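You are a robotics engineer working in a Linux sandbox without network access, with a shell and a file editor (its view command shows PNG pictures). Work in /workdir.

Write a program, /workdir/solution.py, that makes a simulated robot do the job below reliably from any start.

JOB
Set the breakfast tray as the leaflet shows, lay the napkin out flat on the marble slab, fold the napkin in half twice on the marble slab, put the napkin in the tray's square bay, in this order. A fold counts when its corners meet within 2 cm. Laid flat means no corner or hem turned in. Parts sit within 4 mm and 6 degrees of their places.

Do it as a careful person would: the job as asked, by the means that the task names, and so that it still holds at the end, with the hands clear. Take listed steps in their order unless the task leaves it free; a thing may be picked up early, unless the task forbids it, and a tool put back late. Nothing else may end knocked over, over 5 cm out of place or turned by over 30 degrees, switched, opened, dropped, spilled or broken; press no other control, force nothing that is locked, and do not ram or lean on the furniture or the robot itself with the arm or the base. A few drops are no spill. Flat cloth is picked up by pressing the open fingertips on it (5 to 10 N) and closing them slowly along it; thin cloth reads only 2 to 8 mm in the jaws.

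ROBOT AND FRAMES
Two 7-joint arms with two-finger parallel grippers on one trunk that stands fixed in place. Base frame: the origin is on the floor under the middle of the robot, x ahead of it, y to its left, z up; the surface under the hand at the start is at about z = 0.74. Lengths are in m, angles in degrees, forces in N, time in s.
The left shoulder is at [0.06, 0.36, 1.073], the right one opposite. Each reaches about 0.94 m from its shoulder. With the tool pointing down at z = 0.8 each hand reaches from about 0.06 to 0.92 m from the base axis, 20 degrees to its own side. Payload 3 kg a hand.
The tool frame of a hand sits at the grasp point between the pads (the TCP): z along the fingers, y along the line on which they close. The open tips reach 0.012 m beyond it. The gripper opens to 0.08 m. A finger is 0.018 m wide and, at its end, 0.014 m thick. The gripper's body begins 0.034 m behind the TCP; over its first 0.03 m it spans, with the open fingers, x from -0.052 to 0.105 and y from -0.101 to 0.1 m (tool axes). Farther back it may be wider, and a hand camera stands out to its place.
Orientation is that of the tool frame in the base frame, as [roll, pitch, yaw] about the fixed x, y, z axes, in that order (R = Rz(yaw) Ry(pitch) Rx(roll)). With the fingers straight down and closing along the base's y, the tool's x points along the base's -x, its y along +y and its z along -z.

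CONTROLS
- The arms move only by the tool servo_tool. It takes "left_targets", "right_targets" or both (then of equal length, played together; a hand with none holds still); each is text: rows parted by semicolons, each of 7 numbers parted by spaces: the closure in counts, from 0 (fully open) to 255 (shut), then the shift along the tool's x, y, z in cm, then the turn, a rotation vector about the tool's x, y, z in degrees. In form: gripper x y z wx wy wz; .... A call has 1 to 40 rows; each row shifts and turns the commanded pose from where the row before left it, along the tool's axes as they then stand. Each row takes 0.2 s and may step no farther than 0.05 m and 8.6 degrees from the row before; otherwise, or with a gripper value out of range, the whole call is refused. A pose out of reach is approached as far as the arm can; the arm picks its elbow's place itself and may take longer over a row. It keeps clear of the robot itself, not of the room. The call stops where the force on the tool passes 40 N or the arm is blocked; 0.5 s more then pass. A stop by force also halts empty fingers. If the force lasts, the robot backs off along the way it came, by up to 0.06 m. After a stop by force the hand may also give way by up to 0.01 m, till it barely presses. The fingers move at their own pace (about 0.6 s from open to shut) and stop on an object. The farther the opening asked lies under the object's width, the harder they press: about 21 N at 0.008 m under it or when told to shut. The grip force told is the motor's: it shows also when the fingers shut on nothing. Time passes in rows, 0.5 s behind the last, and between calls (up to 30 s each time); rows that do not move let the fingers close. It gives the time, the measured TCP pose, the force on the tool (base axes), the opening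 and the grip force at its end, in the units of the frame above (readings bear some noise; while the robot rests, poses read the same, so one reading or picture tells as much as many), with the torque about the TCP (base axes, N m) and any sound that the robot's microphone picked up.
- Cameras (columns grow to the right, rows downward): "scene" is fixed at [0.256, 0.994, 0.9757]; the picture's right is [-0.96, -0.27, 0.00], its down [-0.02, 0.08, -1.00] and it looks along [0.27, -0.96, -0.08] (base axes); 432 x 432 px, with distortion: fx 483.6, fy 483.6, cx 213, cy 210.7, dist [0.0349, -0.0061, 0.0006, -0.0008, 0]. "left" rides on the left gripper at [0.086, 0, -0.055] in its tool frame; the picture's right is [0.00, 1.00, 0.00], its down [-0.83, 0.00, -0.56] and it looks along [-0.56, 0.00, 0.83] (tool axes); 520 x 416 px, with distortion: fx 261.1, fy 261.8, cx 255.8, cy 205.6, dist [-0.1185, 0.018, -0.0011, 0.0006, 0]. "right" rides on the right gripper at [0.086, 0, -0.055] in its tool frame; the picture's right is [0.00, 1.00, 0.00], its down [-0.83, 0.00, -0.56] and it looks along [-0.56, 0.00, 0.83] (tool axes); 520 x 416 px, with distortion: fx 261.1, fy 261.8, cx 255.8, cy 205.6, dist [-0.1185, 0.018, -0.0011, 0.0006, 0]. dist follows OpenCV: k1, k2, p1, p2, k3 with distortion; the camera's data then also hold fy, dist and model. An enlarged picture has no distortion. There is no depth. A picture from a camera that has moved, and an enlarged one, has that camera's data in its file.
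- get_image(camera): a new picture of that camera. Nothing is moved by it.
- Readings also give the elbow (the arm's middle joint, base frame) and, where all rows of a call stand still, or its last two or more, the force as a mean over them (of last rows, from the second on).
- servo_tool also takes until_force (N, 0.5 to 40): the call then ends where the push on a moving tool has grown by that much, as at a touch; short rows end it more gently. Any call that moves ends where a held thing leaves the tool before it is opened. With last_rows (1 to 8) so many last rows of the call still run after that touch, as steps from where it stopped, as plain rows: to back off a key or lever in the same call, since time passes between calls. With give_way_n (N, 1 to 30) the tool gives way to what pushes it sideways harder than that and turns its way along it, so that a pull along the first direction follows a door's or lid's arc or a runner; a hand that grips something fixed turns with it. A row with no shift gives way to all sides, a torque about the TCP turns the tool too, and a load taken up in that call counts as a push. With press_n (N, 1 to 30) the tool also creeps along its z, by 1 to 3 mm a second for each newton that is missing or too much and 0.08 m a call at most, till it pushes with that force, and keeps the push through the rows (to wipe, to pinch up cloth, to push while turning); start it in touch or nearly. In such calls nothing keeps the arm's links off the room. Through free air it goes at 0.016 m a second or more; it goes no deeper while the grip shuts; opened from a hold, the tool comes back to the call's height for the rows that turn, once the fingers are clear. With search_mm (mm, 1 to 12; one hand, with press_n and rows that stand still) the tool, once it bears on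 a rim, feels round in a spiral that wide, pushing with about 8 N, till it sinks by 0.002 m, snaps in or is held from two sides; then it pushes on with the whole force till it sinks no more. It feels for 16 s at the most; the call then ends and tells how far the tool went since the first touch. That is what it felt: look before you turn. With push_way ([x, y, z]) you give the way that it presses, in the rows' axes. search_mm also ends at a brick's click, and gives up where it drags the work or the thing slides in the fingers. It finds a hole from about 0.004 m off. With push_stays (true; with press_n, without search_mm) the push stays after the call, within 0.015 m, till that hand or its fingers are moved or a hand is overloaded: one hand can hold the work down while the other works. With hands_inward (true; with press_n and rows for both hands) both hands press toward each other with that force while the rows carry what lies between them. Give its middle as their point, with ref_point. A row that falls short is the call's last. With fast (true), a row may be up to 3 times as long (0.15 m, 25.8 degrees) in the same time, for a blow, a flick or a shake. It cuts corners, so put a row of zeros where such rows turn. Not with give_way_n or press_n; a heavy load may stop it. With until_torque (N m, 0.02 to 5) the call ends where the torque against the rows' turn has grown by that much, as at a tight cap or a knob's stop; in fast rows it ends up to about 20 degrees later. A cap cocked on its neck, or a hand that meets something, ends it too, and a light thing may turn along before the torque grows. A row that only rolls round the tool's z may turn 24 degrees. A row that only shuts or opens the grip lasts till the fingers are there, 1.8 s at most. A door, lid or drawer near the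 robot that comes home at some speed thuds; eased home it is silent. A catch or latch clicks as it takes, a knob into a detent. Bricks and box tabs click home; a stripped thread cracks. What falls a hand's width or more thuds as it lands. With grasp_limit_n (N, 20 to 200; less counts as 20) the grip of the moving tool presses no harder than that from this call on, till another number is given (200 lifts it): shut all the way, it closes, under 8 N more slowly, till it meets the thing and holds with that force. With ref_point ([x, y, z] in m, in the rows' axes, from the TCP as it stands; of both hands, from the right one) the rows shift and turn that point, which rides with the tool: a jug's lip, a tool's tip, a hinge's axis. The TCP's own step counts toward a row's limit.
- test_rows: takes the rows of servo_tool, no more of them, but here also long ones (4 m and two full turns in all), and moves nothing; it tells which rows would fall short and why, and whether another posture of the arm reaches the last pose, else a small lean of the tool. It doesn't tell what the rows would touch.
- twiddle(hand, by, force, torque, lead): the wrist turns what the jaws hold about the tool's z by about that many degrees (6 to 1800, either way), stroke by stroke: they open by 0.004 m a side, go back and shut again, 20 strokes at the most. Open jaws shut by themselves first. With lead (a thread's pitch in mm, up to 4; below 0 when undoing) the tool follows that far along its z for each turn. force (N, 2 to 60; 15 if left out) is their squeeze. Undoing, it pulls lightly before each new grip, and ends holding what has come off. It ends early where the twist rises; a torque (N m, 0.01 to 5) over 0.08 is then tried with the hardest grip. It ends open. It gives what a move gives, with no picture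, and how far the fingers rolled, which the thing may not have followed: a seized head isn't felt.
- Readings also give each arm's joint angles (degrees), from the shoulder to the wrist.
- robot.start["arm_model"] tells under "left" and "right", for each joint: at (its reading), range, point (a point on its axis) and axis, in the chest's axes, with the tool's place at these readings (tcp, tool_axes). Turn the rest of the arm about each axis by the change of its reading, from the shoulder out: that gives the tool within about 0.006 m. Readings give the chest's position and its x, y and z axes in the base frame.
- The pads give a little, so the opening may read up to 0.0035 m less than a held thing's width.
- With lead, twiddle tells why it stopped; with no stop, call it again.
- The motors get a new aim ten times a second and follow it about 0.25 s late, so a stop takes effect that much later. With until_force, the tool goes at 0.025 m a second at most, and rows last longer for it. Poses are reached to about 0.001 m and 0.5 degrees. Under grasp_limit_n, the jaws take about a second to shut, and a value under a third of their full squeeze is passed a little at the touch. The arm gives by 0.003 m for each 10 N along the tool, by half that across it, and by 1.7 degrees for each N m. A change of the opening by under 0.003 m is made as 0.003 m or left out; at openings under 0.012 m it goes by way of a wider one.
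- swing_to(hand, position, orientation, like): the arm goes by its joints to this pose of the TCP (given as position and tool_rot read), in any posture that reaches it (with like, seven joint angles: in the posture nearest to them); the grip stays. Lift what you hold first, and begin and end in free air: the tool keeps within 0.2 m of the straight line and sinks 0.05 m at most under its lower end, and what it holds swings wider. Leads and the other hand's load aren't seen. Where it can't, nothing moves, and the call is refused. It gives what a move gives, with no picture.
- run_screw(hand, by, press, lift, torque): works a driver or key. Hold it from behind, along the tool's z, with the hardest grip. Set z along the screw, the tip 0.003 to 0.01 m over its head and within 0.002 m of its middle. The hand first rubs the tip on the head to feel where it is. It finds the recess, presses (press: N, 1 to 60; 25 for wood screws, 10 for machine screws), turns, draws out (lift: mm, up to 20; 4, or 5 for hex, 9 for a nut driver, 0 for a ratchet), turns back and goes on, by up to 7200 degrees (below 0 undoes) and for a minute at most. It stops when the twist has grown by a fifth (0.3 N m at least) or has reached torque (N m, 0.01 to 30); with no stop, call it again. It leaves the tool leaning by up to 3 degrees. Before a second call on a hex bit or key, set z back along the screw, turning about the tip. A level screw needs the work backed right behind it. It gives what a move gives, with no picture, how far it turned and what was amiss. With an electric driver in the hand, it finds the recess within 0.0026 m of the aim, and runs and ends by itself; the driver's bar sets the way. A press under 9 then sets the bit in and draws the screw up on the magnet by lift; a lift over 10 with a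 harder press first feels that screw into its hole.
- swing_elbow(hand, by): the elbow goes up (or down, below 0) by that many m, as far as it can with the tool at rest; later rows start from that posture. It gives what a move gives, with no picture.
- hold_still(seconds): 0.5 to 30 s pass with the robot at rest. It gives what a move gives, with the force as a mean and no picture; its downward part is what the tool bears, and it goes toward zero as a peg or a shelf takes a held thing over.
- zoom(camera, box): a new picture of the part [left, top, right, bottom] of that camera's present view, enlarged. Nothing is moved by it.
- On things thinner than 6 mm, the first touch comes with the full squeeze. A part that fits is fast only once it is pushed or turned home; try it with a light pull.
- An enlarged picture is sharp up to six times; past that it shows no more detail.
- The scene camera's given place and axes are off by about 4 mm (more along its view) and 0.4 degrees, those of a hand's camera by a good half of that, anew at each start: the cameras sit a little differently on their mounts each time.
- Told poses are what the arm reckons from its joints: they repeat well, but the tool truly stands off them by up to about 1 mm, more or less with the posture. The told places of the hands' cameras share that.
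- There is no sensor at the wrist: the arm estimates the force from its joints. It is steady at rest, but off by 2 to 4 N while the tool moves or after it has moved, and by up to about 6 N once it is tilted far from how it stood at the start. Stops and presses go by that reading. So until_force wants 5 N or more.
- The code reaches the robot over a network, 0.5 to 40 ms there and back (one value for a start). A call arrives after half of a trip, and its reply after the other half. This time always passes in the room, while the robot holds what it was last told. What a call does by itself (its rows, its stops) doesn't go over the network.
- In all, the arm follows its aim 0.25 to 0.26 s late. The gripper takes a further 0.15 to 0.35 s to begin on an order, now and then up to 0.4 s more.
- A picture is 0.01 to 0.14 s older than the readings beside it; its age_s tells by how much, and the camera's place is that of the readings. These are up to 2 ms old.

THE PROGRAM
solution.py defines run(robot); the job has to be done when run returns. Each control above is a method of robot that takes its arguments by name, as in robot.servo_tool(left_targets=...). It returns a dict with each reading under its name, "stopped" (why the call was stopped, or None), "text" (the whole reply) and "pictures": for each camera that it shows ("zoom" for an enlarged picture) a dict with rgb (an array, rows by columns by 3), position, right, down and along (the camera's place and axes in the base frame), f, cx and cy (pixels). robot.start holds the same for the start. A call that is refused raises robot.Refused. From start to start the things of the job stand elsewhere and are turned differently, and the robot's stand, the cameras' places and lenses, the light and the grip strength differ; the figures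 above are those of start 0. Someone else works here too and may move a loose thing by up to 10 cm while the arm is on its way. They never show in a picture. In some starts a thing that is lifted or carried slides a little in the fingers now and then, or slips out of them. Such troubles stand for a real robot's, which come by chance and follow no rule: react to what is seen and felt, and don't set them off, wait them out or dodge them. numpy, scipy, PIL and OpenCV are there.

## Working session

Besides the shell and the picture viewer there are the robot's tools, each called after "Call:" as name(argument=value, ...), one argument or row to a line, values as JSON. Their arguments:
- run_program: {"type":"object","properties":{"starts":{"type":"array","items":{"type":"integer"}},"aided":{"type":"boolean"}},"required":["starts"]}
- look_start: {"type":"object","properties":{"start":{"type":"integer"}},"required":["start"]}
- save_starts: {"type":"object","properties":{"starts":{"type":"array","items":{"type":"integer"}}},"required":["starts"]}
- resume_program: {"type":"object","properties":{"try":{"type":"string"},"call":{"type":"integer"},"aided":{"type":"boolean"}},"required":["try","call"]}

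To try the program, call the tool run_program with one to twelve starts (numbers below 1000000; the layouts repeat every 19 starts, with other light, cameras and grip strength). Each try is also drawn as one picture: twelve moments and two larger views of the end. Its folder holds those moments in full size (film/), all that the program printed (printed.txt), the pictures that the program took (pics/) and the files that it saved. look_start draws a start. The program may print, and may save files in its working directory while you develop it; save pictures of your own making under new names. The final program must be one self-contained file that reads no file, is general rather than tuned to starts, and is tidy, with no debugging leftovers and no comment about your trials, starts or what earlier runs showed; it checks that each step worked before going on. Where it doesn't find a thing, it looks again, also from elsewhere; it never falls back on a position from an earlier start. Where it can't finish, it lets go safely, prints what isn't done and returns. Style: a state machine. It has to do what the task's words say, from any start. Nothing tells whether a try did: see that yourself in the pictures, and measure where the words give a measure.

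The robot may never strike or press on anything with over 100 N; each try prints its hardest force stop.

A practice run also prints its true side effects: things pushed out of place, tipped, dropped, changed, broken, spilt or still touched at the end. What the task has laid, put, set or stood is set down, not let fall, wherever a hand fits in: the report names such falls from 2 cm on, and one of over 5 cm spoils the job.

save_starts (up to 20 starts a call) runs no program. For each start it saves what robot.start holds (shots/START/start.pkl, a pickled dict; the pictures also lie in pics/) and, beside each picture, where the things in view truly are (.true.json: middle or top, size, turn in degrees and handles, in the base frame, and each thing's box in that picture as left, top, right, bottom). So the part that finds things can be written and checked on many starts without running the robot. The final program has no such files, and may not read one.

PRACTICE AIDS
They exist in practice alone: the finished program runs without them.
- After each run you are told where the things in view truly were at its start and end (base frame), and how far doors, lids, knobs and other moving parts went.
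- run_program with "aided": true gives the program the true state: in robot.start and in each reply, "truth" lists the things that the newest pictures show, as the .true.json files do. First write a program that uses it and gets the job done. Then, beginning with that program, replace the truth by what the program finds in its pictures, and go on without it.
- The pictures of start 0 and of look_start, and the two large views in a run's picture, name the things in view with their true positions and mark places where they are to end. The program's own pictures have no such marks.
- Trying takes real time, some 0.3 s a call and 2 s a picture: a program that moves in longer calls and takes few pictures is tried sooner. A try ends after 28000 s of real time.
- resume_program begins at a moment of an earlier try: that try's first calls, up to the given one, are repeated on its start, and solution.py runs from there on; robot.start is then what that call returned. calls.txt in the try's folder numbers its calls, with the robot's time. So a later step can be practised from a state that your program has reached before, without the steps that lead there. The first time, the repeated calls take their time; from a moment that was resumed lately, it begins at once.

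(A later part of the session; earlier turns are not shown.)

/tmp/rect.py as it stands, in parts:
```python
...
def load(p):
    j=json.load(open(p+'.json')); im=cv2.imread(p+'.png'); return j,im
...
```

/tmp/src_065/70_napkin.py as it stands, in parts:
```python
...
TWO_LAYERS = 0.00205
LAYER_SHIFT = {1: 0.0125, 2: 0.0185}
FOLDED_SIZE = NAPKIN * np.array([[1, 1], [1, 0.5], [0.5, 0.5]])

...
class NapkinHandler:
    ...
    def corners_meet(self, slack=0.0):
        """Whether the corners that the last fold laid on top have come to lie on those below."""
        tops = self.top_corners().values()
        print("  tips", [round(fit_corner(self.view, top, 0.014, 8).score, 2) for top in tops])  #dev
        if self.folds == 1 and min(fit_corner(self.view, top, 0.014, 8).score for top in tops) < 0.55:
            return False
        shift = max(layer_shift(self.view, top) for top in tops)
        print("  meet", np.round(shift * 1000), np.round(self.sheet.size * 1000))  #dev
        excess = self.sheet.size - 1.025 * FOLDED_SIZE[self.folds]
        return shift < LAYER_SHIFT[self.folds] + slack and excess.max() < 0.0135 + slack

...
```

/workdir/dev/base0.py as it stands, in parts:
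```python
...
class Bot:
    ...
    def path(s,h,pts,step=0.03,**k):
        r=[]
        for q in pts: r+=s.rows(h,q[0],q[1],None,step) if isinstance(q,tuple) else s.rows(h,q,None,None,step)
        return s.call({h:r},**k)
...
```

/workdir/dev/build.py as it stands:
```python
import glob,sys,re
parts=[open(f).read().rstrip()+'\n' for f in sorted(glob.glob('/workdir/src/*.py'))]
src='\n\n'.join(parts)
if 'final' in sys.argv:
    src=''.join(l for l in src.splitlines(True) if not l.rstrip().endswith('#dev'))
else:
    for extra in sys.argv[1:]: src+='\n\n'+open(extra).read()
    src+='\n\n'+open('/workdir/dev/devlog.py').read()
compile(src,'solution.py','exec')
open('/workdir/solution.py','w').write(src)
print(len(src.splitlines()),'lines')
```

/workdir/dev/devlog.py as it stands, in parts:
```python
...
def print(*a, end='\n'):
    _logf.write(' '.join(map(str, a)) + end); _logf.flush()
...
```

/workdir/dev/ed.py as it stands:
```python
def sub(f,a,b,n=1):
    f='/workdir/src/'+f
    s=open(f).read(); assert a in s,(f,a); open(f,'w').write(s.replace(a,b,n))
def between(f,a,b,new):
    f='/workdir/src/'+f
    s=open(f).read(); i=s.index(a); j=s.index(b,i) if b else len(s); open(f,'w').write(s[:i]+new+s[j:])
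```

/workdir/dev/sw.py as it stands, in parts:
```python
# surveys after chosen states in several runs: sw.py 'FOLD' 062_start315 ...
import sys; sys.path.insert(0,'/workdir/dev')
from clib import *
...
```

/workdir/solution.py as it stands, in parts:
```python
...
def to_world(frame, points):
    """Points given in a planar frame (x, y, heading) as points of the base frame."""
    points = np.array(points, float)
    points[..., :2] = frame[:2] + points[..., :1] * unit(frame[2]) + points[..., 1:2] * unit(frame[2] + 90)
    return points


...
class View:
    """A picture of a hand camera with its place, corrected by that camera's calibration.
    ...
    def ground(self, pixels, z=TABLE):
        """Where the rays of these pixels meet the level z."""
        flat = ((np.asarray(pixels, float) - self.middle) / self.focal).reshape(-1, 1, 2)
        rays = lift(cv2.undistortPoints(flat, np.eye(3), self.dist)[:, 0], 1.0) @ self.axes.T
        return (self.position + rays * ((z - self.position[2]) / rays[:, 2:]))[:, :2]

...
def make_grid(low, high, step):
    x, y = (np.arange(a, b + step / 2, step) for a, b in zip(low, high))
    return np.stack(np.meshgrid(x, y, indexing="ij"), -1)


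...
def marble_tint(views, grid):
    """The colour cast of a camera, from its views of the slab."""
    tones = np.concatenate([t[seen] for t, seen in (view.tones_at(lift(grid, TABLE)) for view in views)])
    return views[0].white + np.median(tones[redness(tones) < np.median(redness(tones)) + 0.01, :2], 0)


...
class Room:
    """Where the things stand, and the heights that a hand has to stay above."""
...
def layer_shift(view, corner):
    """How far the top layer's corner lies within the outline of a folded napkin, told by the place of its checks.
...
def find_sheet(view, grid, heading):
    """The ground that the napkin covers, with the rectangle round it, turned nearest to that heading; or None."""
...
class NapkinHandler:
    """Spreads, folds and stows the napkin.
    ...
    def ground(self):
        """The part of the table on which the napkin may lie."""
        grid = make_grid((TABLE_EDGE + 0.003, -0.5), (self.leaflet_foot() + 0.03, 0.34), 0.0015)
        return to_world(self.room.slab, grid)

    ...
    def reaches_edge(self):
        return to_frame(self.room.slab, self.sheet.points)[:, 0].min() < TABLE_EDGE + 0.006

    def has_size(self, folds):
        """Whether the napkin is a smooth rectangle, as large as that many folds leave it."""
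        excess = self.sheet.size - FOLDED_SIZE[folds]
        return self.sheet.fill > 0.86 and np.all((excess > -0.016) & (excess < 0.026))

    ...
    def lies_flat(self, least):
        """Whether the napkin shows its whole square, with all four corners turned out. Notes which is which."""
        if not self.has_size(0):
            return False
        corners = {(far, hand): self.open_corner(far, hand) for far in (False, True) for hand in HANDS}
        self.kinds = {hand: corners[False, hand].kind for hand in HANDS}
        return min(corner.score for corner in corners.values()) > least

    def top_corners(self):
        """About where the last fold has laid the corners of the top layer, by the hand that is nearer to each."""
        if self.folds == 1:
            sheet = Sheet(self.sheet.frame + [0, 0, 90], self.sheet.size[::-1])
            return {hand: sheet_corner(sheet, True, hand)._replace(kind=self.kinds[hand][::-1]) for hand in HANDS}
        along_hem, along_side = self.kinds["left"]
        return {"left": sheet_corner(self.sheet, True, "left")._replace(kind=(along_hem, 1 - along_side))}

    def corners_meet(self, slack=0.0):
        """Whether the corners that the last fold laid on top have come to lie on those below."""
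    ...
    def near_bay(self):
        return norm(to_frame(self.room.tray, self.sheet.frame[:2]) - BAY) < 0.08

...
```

View /tmp/a.png

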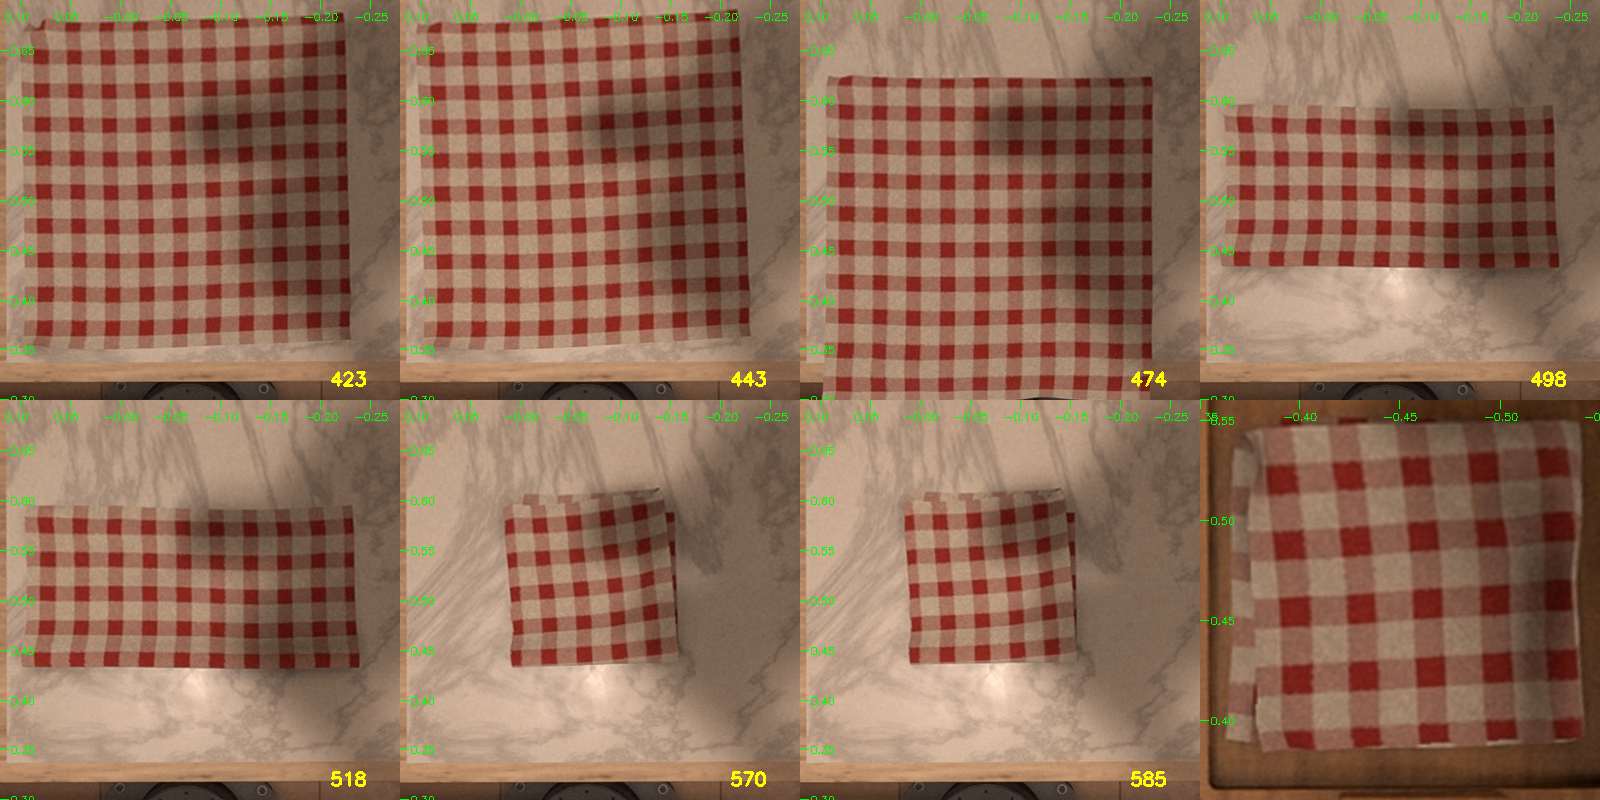

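```bash
cd /workdir; cat > /tmp/g11.py <<'EOF'
import glob,re,numpy as np
for f in sorted(glob.glob('runs/06[0-4]_start*/log.txt')+glob.glob('runs/059_start*/log.txt')):
    L=open(f).read().split('\n'); last=None; out=[]
    for l in L:
        m=re.match(r'PAIRS (\S+) (.*) z',l)
        if m and m[1]!='stow': last=(m[1],m[2].split())
        m=re.match(r'  meet (\S+) \[(.*)\]',l)
        if m and last and last[0] in('FOLD2','STROKE2','STOW2','CENTRE2'): out.append('%s s=%s [%s] T=%s'%(last[0][:4],m[1][:-2],m[2].replace('.',''),last[1][-1]))
    if out: print(f.split('/')[1][:12].replace('_start','/'),' | '.join(out))
EOF
python3 /tmp/g11.py
cat > /tmp/g12.py <<'EOF'
import sys,glob,json,re; sys.path.insert(0,'/workdir')
from solution import *
import solution as S
from PIL import Image
LAY={0:(.495,-.06),9:(.495,-.06),2:(.545,-.06),13:(.545,-.06),14:(.545,-.06),11:(.545,-.11),15:(.545,.04),16:(.545,.04),4:(.545,.09),1:(.595,-.06),7:(.595,-.06),3:(.595,-.01),17:(.595,-.01),10:(.595,.04),18:(.595,.04),5:(.645,-.06),12:(.645,-.06),6:(.645,-.01),8:(.645,-.01)}
class A: pass
def views(run):
    white=np.array([.11,.12]); n=int(run.split('start')[1]); slab=np.array([*LAY[n%19],0])
    for k,p in enumerate(sorted(glob.glob(f'/workdir/runs/{run}/pics/*_zoom.png'),key=lambda p:int(re.search(r'(\d+)_zoom',p)[1]))):
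        j=json.load(open(p[:-3]+'json')); j['rgb']=np.array(Image.open(p).convert('RGB'))
        tool=np.array([0,0,3.,0,0,0]); View._unhidden=lambda s:np.pad(np.ones((s.rgb.shape[0]-2,s.rgb.shape[1]-2),np.uint8),1)
        v=View(j,tool,.08,np.zeros(9),white)
        if k==0: white=marble_tint([v],to_world(slab,make_grid((-.2,-.22),(.12,.22),.004))); v=View(j,tool,.08,np.zeros(9),white)
        yield p.split('/')[-1][:-9],v,slab
def walk(run):
    cell=A(); cell.arms=None; cell.room=Room(); n=NapkinHandler(cell); n.kinds=None
    for name,v,slab in views(run):
        r=cell.room; r.slab=slab; r.leaflet=slab+[.165,0,0]; r.tray=slab+[-.007,-.346,0]
        n.view=v; n.sheet=find_sheet(v,n.ground(),0)
        if not n.sheet: continue
        if n.reaches_edge(): continue
        if n.has_size(0): n.folds=0; n.lies_flat(.8); yield name,0,n
        elif n.has_size(2) and n.kinds:
            n.folds=2
            if n.near_bay(): n.sheet=find_sheet(v,n.ground(),90)
            yield name,3 if n.near_bay() else 2,n
        elif n.kinds:
            n.sheet=find_sheet(v,n.ground(),-90)
            if n.has_size(1): n.folds=1; yield name,1,n
if __name__=='__main__':
  for run in sys.argv[1:]:
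    out=[]
    for name,k,n in walk(run):
        if k: out.append('%s k%d s=%.0f [%.0f %.0f]'%(name,k,1000*max(layer_shift(n.view,t) for t in n.top_corners().values()),*n.sheet.size*1000))
        else: out.append('flat')
    print(run[-3:],' | '.join(out),flush=True)
EOF
(python3 /tmp/g12.py 065_start40{0,1,3,4,5} > /tmp/o1 2>&1 &  python3 /tmp/g12.py 065_start4{06,07,08,09,10,11} > /tmp/o2 2>&1; wait); cat /tmp/o1 /tmp/o2
```

```text
059/300 FOLD s=12 [162 166] T=13/11 | STOW s=18 [169 167] T=18/17
059/301 FOLD s=11 [163 166] T=10/10 | STOW s=20 [170 166] T=17/17
059/302 FOLD s=4 [170 169] T=23/22 | STOW s=7 [168 168] T=14/10
059/303 FOLD s=8 [167 168] T=32/25 | STOW s=12 [169 172] T=26/18
059/304 FOLD s=10 [163 169] T=24/21 | STOW s=8 [170 169] T=23/19
059/305 FOLD s=9 [164 170] T=17/16 | STOW s=9 [168 172] T=14/13
059/306 FOLD s=10 [165 166] T=9/8 | STOW s=17 [176 168] T=17/17
059/308 FOLD s=15 [165 173] T=19/18 | STOW s=16 [169 177] T=21/20
059/309 FOLD s=12 [167 165] T=18/15 | STOW s=7 [171 165] T=19/18
059/310 FOLD s=12 [165 166] T=11/11 | STOW s=18 [169 170] T=15/15
059/311 FOLD s=14 [166 168] T=22/22 | STOW s=12 [169 173] T=21/21
060/320 FOLD s=4 [164 168] T=11/9 | STRO s=3 [163 166] T=11/8 | STOW s=5 [169 167] T=9/6
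060/322 FOLD s=6 [168 168] T=38/36 | STRO s=5 [168 167] T=24/18
060/324 FOLD s=7 [166 167] T=10/9 | STRO s=6 [165 167] T=9/4 | STOW s=7 [167 167] T=7/2
060/325 FOLD s=8 [167 168] T=13/12 | STRO s=8 [167 170] T=13/12 | STOW s=16 [171 168] T=14/14
060/326 FOLD s=6 [168 170] T=15/14 | STRO s=5 [168 170] T=14/13 | STOW s=8 [168 174] T=11/9
060/327 FOLD s=9 [164 173] T=26/25 | STRO s=11 [164 174] T=26/26 | STOW s=10 [170 178] T=24/24
060/328 FOLD s=9 [165 168] T=12/12 | STRO s=9 [164 169] T=11/11 | STOW s=17 [171 176] T=18/18
060/329 FOLD s=9 [167 167] T=14/14 | STRO s=9 [166 167] T=15/15 | STOW s=7 [171 174] T=13/13
060/330 FOLD s=4 [164 167] T=14/12 | STRO s=4 [165 165] T=13/11 | STOW s=5 [167 167] T=8/3
060/331 FOLD s=6 [163 168] T=10/10 | STRO s=6 [162 167] T=10/10 | STOW s=5 [170 171] T=9/9
062/314 FOLD s=8 [165 165] T=9/7 | STRO s=8 [164 164] T=9/6 | STOW s=8 [169 167] T=8/5
062/316 FOLD s=10 [166 168] T=31/29 | STRO s=9 [166 168] T=24/14 | STOW s=8 [169 171] T=22/14
062/317 FOLD s=i [165 167] T=214/213
062/318 FOLD s=9 [167 165] T=8/8 | STRO s=9 [167 167] T=7/7 | STOW s=7 [168 169] T=8/7
062/344 FOLD s=9 [170 165] T=10/9 | STRO s=9 [169 164] T=11/11 | STOW s=8 [173 168] T=8/8
062/346 FOLD s=14 [167 166] T=12/12 | STRO s=13 [167 166] T=12/12 | STOW s=11 [176 167] T=13/13
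064/361 FOLD s=13 [169 170] T=19/19 | STRO s=11 [169 169] T=20/20 | STOW s=9 [173 171] T=18/18
064/362 FOLD s=8 [167 167] T=11/11 | STRO s=8 [167 168] T=10/8 | STOW s=8 [170 168] T=10/7
064/365 FOLD s=9 [168 167] T=12/12 | STRO s=8 [167 168] T=11/11 | STOW s=13 [168 169] T=15/13
064/366 FOLD s=8 [165 167] T=8/7 | STRO s=8 [167 165] T=8/7 | STOW s=7 [168 168] T=5/5
064/367 FOLD s=9 [165 164] T=10/10 | STRO s=9 [165 164] T=9/9 | STOW s=8 [170 167] T=8/8
064/369 FOLD s=9 [167 164] T=8/8 | STRO s=9 [167 164] T=9/9 | STOW s=10 [171 168] T=8/8
064/370 FOLD s=9 [166 170] T=16/14 | STRO s=9 [166 171] T=15/14 | STOW s=6 [171 171] T=8/5
064/372 FOLD s=22 [176 166] T=25/25 | FOLD s=9 [166 168] T=18/18 | STRO s=9 [166 168] T=17/17 | STOW s=5 [171 168] T=14/3
064/373 FOLD s=13 [166 175] T=19/19 | STRO s=10 [167 173] T=17/17 | STOW s=12 [170 176] T=18/18
064/376 FOLD s=5 [165 170] T=10/8 | STRO s=6 [165 171] T=11/9 | STOW s=6 [168 172] T=11/9
064/378 FOLD s=i [154 169] T=214/214 | FOLD s=15 [169 175] T=20/14 | STRO s=15 [170 173] T=20/15 | STOW s=14 [170 172] T=20/14
064/379 FOLD s=11 [166 165] T=13/13 | STRO s=15 [165 166] T=14/14 | STOW s=14 [170 167] T=12/12
400 flat | flat | 418 k1 s=6 [332 164] | 438 k1 s=6 [330 164] | 492 k2 s=8 [168 166] | 507 k2 s=8 [166 166] | 538 k3 s=5 [169 167]
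401 flat | flat | flat | flat | flat | flat | 681 k1 s=inf [336 163] | flat | flat | 927 k1 s=9 [334 163] | 946 k1 s=12 [335 163] | 998 k2 s=6 [167 166] | 1014 k2 s=5 [167 165] | 1044 k3 s=5 [169 170]
403 flat | flat | flat | 544 k1 s=13 [333 165] | 564 k1 s=12 [333 165] | flat | flat | flat | 809 k1 s=inf [329 163] | flat | flat | flat | flat | flat | flat | 1216 k1 s=5 [333 164] | 1235 k1 s=6 [332 165] | 1286 k2 s=3 [164 171] | 1300 k2 s=5 [163 172] | 1329 k3 s=4 [168 171]
404 flat | flat | flat | flat | 590 k1 s=9 [331 166] | 610 k1 s=8 [332 164] | 658 k2 s=6 [168 169] | 673 k2 s=6 [167 170] | 700 k3 s=6 [169 171]
405 flat | flat | flat | 506 k1 s=4 [326 161] | 526 k1 s=4 [324 161] | 575 k2 s=3 [165 164] | 590 k2 s=3 [165 163] | 619 k3 s=5 [166 164]
406 flat | flat | flat | 458 k1 s=6 [327 162] | 478 k1 s=6 [326 163] | 530 k2 s=3 [167 167] | 546 k2 s=5 [165 167] | 576 k3 s=3 [167 167]
407 flat | flat | 470 k1 s=5 [326 161] | 490 k1 s=6 [326 161] | 563 k2 s=7 [161 166] | 578 k2 s=7 [160 166] | 605 k3 s=5 [167 169]
408 flat | flat | 470 k1 s=5 [331 161] | 490 k1 s=7 [329 162] | 543 k2 s=7 [168 167] | 558 k2 s=7 [169 165] | 589 k3 s=5 [169 170]
409 flat | flat | 535 k1 s=7 [332 163] | 555 k1 s=8 [332 163] | 606 k2 s=8 [167 167] | 622 k2 s=8 [167 167] | 650 k3 s=8 [170 168]
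410 flat | flat | flat | flat | flat | flat | 498 k1 s=3 [338 162] | 518 k1 s=3 [336 162] | 570 k2 s=8 [169 172] | 585 k2 s=7 [170 173] | 614 k3 s=18 [182 171]
411 flat | flat | flat | 444 k1 s=6 [330 164] | 464 k1 s=6 [329 165] | 513 k2 s=7 [165 165] | 528 k2 s=8 [165 164] | 556 k3 s=7 [170 169]
```

```bash
cd /workdir; python3 - <<'EOF'
import sys; sys.path.insert(0,'/workdir/dev')
from ed import *
N='70_napkin.py'
sub(N,'''LAYER_SHIFT = {1: 0.0125, 2: 0.0185}
''','''LAYER_SHIFT, OVERSIZE = {1: 0.0125, 2: 0.0185}, {1: 0.0135, 2: 0.0085}
''')
sub(N,'''excess.max() < 0.0135 + slack''','''excess.max() < OVERSIZE[self.folds] + slack''')
import glob,re
for f in sorted(glob.glob('runs/0*/log.txt')):
    L=open(f).read()
    if re.search(r'\n  bay [^=]*== SPREAD',L): print(f)
EOF
tail -32 runs/065_start410/calls.txt | awk '{printf "%s:%s:%s ", $1, int($2), substr($4,1,5)}'; ls -d runs/06[0-5]* | tr '\n' ' '; ls runs | grep -i resum | tail
```

```text
runs/049_start15/log.txt
runs/056_start206/log.txt
runs/057_start205/log.txt
544:1034:zoom 545:1035:test_ 546:1039:servo 547:1039:get_i 548:1042:swing 549:1042:test_ 550:1044:servo 551:1049:servo 552:1053:servo 553:1061:servo 554:1064:servo 555:1066:servo 556:1068:servo 557:1070:servo 558:1071:servo 559:1073:servo 560:1078:swing 561:1078:test_ 562:1081:servo 563:1081:zoom 564:1081:test_ 565:1083:servo 566:1083:get_i 567:1083:test_ 568:1085:servo 569:1085:get_i 570:1086:test_ 571:1089:servo 572:1090:swing 573:1090:get_i 574:1090:test_ 575:1093:servo runs/060_start320 runs/060_start321 runs/060_start322 runs/060_start323 runs/060_start324 runs/060_start325 runs/060_start326 runs/060_start327 runs/060_start328 runs/060_start329 runs/060_start330 runs/060_start331 runs/061_start323 runs/062_start312 runs/062_start313 runs/062_start314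 runs/062_start315 runs/062_start316 runs/062_start317 runs/062_start318 runs/062_start319 runs/062_start341 runs/062_start342 runs/062_start344 runs/062_start346 runs/063_start313 runs/064_start361 runs/064_start362 runs/064_start365 runs/064_start366 runs/064_start367 runs/064_start369 runs/064_start370 runs/064_start372 runs/064_start373 runs/064_start376 runs/064_start378 runs/064_start379 runs/065_start400 runs/065_start401 runs/065_start402 runs/065_start403 runs/065_start404 runs/065_start405 runs/065_start406 runs/065_start407 runs/065_start408 runs/065_start409 runs/065_start410 runs/065_start411 
```

```bash
cd /workdir; for r in 049_start15 056_start206 057_start205; do echo "### $r"; grep -E -A22 "^  bay" runs/$r/log.txt | grep -vE "^  v[0-9]|^NAP" | cut -c1-170 | tail -20; done
```

```text
### 049_start15
  bay [-0.0088 -0.0066] [0.0906 0.0936 0.0966]
== SPREAD 421.9
Trouble while laying the napkin flat: no hand can get at the napkin.
== FREE_NAPKIN 421.9
  elbow right [28.1, -38.8, -51.1, 141.5, -31.4, 68.3, -3.3] 434.1 -> [3.7, -27.5, -30.5, 142.9, -15.1, 61.9, -16.7] 435.4 [ 0.3  0.2  0.   0.   0.2 -0.2]
  SWING right [ 0.4204 -0.56    1.0699  0.1    -0.0002  0.1   ] [-29.7, -23.5, 0.7, 143.2, 0.3, 60.4, -29.3]
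PAIRS FREE_NAPKIN0 26/25 32/32 35/34 56/56 66/65 88/88 z [ 8. 13.  9. 15.]
== READ_NAPKIN 437.0
  elbow right [2.6, 18.2, 42.2, 94.2, -5.5, 79.3, 45.5] 443.7 -> [22.5, 14.8, 18.9, 94.1, 1.8, 79.3, 40.7] 445.0 [-0.3  0.9  0.6  0.   0.  -0.1]
  sheet (array([ -0.081 ,  -0.2885, -17.7447]), array([0.171 , 0.0645]), np.float64(0.592))
  sheet (array([-0.0833, -0.3508,  0.    ]), array([0.1695, 0.1785]), np.float64(0.854))
== SPREAD 449.1
Trouble while laying the napkin flat: no hand can get at the napkin.
== FREE_NAPKIN 449.1
PAIRS FREE_NAPKIN0 26/25 32/32 35/34 56/56 66/65 88/88 z [ 8. 13.  9. 15.]
== READ_NAPKIN 459.6
### 056_start206
== READ_NAPKIN 509.6
  elbow right [-33.4, -11.2, 43.3, 121.5, 9.5, 77.1, 6.0] 513.6 -> [-33.4, -11.2, 43.3, 121.5, 9.5, 77.1, 5.9] 514.4 [ 1.1 -1.2 -1.4 -0.3  0.2  0.2]
  sheet (array([-0.0728, -0.35  , 93.5461]), array([0.2181, 0.1946]), np.float64(0.788))
  bay [ 0.0024 -0.004 ] [0.1058 0.1074 0.1076]
  bay [ 0.0024 -0.004 ] [0.1058 0.1074 0.1076]
== SPREAD 514.4
Trouble while laying the napkin flat: no hand can get at the napkin.
== FREE_NAPKIN 514.4
PAIRS FREE_NAPKIN0 5/5 8/5 16/15 19/19 21/19 23/23 z [ 8.  8.  7. 14.]
== READ_NAPKIN 529.4
  elbow right [-11.9, 25.2, 61.7, 94.2, -14.8, 80.6, 51.9] 536.1 -> [8.0, 17.1, 36.1, 94.3, -3.1, 79.4, 44.1] 537.5 [ 0.2  0.2  0.2  0.  -0.   0.2]
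  sheet (array([-0.0836, -0.298 , -0.5119]), array([0.182, 0.093]), np.float64(0.687))
  sheet (array([-0.0729, -0.35  ,  3.5825]), array([0.1943, 0.2181]), np.float64(0.763))
== SPREAD 541.4
Trouble while laying the napkin flat: no hand can get at the napkin.
== FREE_NAPKIN 541.4
PAIRS FREE_NAPKIN0 5/5 8/5 16/15 19/19 21/19 23/23 z [ 8.  8.  7. 14.]
== READ_NAPKIN 556.9
  elbow right [9.7, 17.4, 34.3, 93.1, -3.0, 80.1, 44.3] 563.6 -> [9.7, 17.4, 34.3, 93.1, -3.0, 80.1, 44.3] 564.4 [ 0.8  1.1  0.6 -0.3 -0.2  0.2]
  sheet (array([ -0.0777,  -0.2711, -18.1044]), array([0.1926, 0.1044]), np.float64(0.612))
### 057_start205
  bay [-0.0047  0.0012] [0.0892 0.0922 0.0952]
  bay [-0.0047  0.0012] [0.0892 0.0922 0.0952]
  even 0.83
  meet 27.0 [175. 171.]
== SPREAD 646.0
  PINCH right [ 0.4651 -0.3045  0.759   0.     -0.      0.    ] 0.762 0.0052
    width 0.002
  carry (array([ 0.575 , -0.0907,  0.7572, 44.8997]), 0.002) 
PAIRS SPREAD0 28/28 40/40 67/67 168/168 177/177 196/196 z [1. 2. 7. 7.]
== READ_NAPKIN 677.3
  elbow right [3.8, 18.2, 41.0, 93.8, -5.1, 79.6, 45.2] 681.5 -> [26.2, 14.8, 14.7, 93.8, 2.7, 79.4, 39.9] 682.9 [ 0.   1.  -0.2  0.1 -0.  -0.1]
  sheet (array([-0.0306, -0.0462, 23.7495]), array([0.1616, 0.2681]), np.float64(0.691))
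== SPREAD 682.9
  pair 1.56
  take right Corner(frame=array([  0.4971,  -0.108 , -25.6658]), kind=None, score=np.float64(0.6706244991118875))
  PINCH right [  0.5105  -0.1033   0.752  109.3342  -0.       0.    ] 0.7546 0.0044
    width 0.0024
  take left Corner(frame=array([   0.537 ,    0.1411, -160.8427]), kind=None, score=np.float64(0.6725872347851238))
  PINCH left [  0.5309   0.1284   0.752  -25.8427  -0.       0.    ] 0.7562 0.0068
    width 0.002
```

```bash
cd /workdir; python3 dev/build.py final; python3 dev/lint.py; awk 'length>120' solution.py; diff /tmp/final_065.py solution.py; cat > /tmp/g13.py <<'EOF'
import sys; sys.path.insert(0,'/tmp')
from g12 import *
for run in sys.argv[1:]:
    print(run[-3:],*['%s k%d %s'%(name,k,n.corners_meet(.005*(k==3))) for name,k,n in walk(run) if k>1],flush=True)
EOF
(python3 /tmp/g13.py 065_start40{0,1,3,4,5} > /tmp/o1 2>&1 &  python3 /tmp/g13.py 065_start4{06,07,08,09,10,11} > /tmp/o2 2>&1; wait); cat /tmp/o1 /tmp/o2
```

```text
2714 lines
undefined set()
unused {'__init__'}
attrs set()
844c844,845
<         beside = (y > 0.475) | (y < -0.49)
---
>         tray_side = to_frame(self.slab, to_world(self.tray, rectangle((0, 0), TRAY)))[:, 1].min()
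>         beside = (y > 0.475) | (y < min(-0.49, tray_side - 0.012))
888,889c889,893
<         """Ways from one pose to another that skim over everything, the lowest and shortest first."""
<         middle = (start + goal) / 2
---
>         """Ways from one pose to another that skim over everything, the lowest and shortest first.
> 
>         A way that runs low is for carrying a part. It leaves room over things for that to slide down in the fingers.
>         """
>         middle, low = (start + goal) / 2, floor < TABLE + 0.11
904c908,909
<             need = ndimage.maximum_filter1d(np.maximum(need, floor) + np.clip(need - floor, 0, 0.007), 3)
---
>             spare = np.clip(need - floor, 0, 0.016 if low else 0.007)
>             need = ndimage.maximum_filter1d(np.maximum(need, floor) + spare, 3)
908c913
<             if floor > TABLE + 0.11:
---
>             if not low:
1712c1717
< LAYER_SHIFT = {1: 0.0125, 2: 0.0185}
---
> LAYER_SHIFT, OVERSIZE = {1: 0.0125, 2: 0.0185}, {1: 0.0135, 2: 0.0085}
1899c1904
<         return shift < LAYER_SHIFT[self.folds] + slack and excess.max() < 0.0135 + slack
---
>         return shift < LAYER_SHIFT[self.folds] + slack and excess.max() < OVERSIZE[self.folds] + slack
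400 492 k2 True 507 k2 True 538 k3 True
401 998 k2 True 1014 k2 True 1044 k3 True
403 1286 k2 True 1300 k2 True 1329 k3 True
404 658 k2 True 673 k2 True 700 k3 True
405 575 k2 True 590 k2 True 619 k3 True
406 530 k2 True 546 k2 True 576 k3 True
407 563 k2 True 578 k2 True 605 k3 True
408 543 k2 True 558 k2 True 589 k3 True
409 606 k2 True 622 k2 True 650 k3 True
410 570 k2 True 585 k2 False 614 k3 False
411 513 k2 True 528 k2 True 556 k3 True
```

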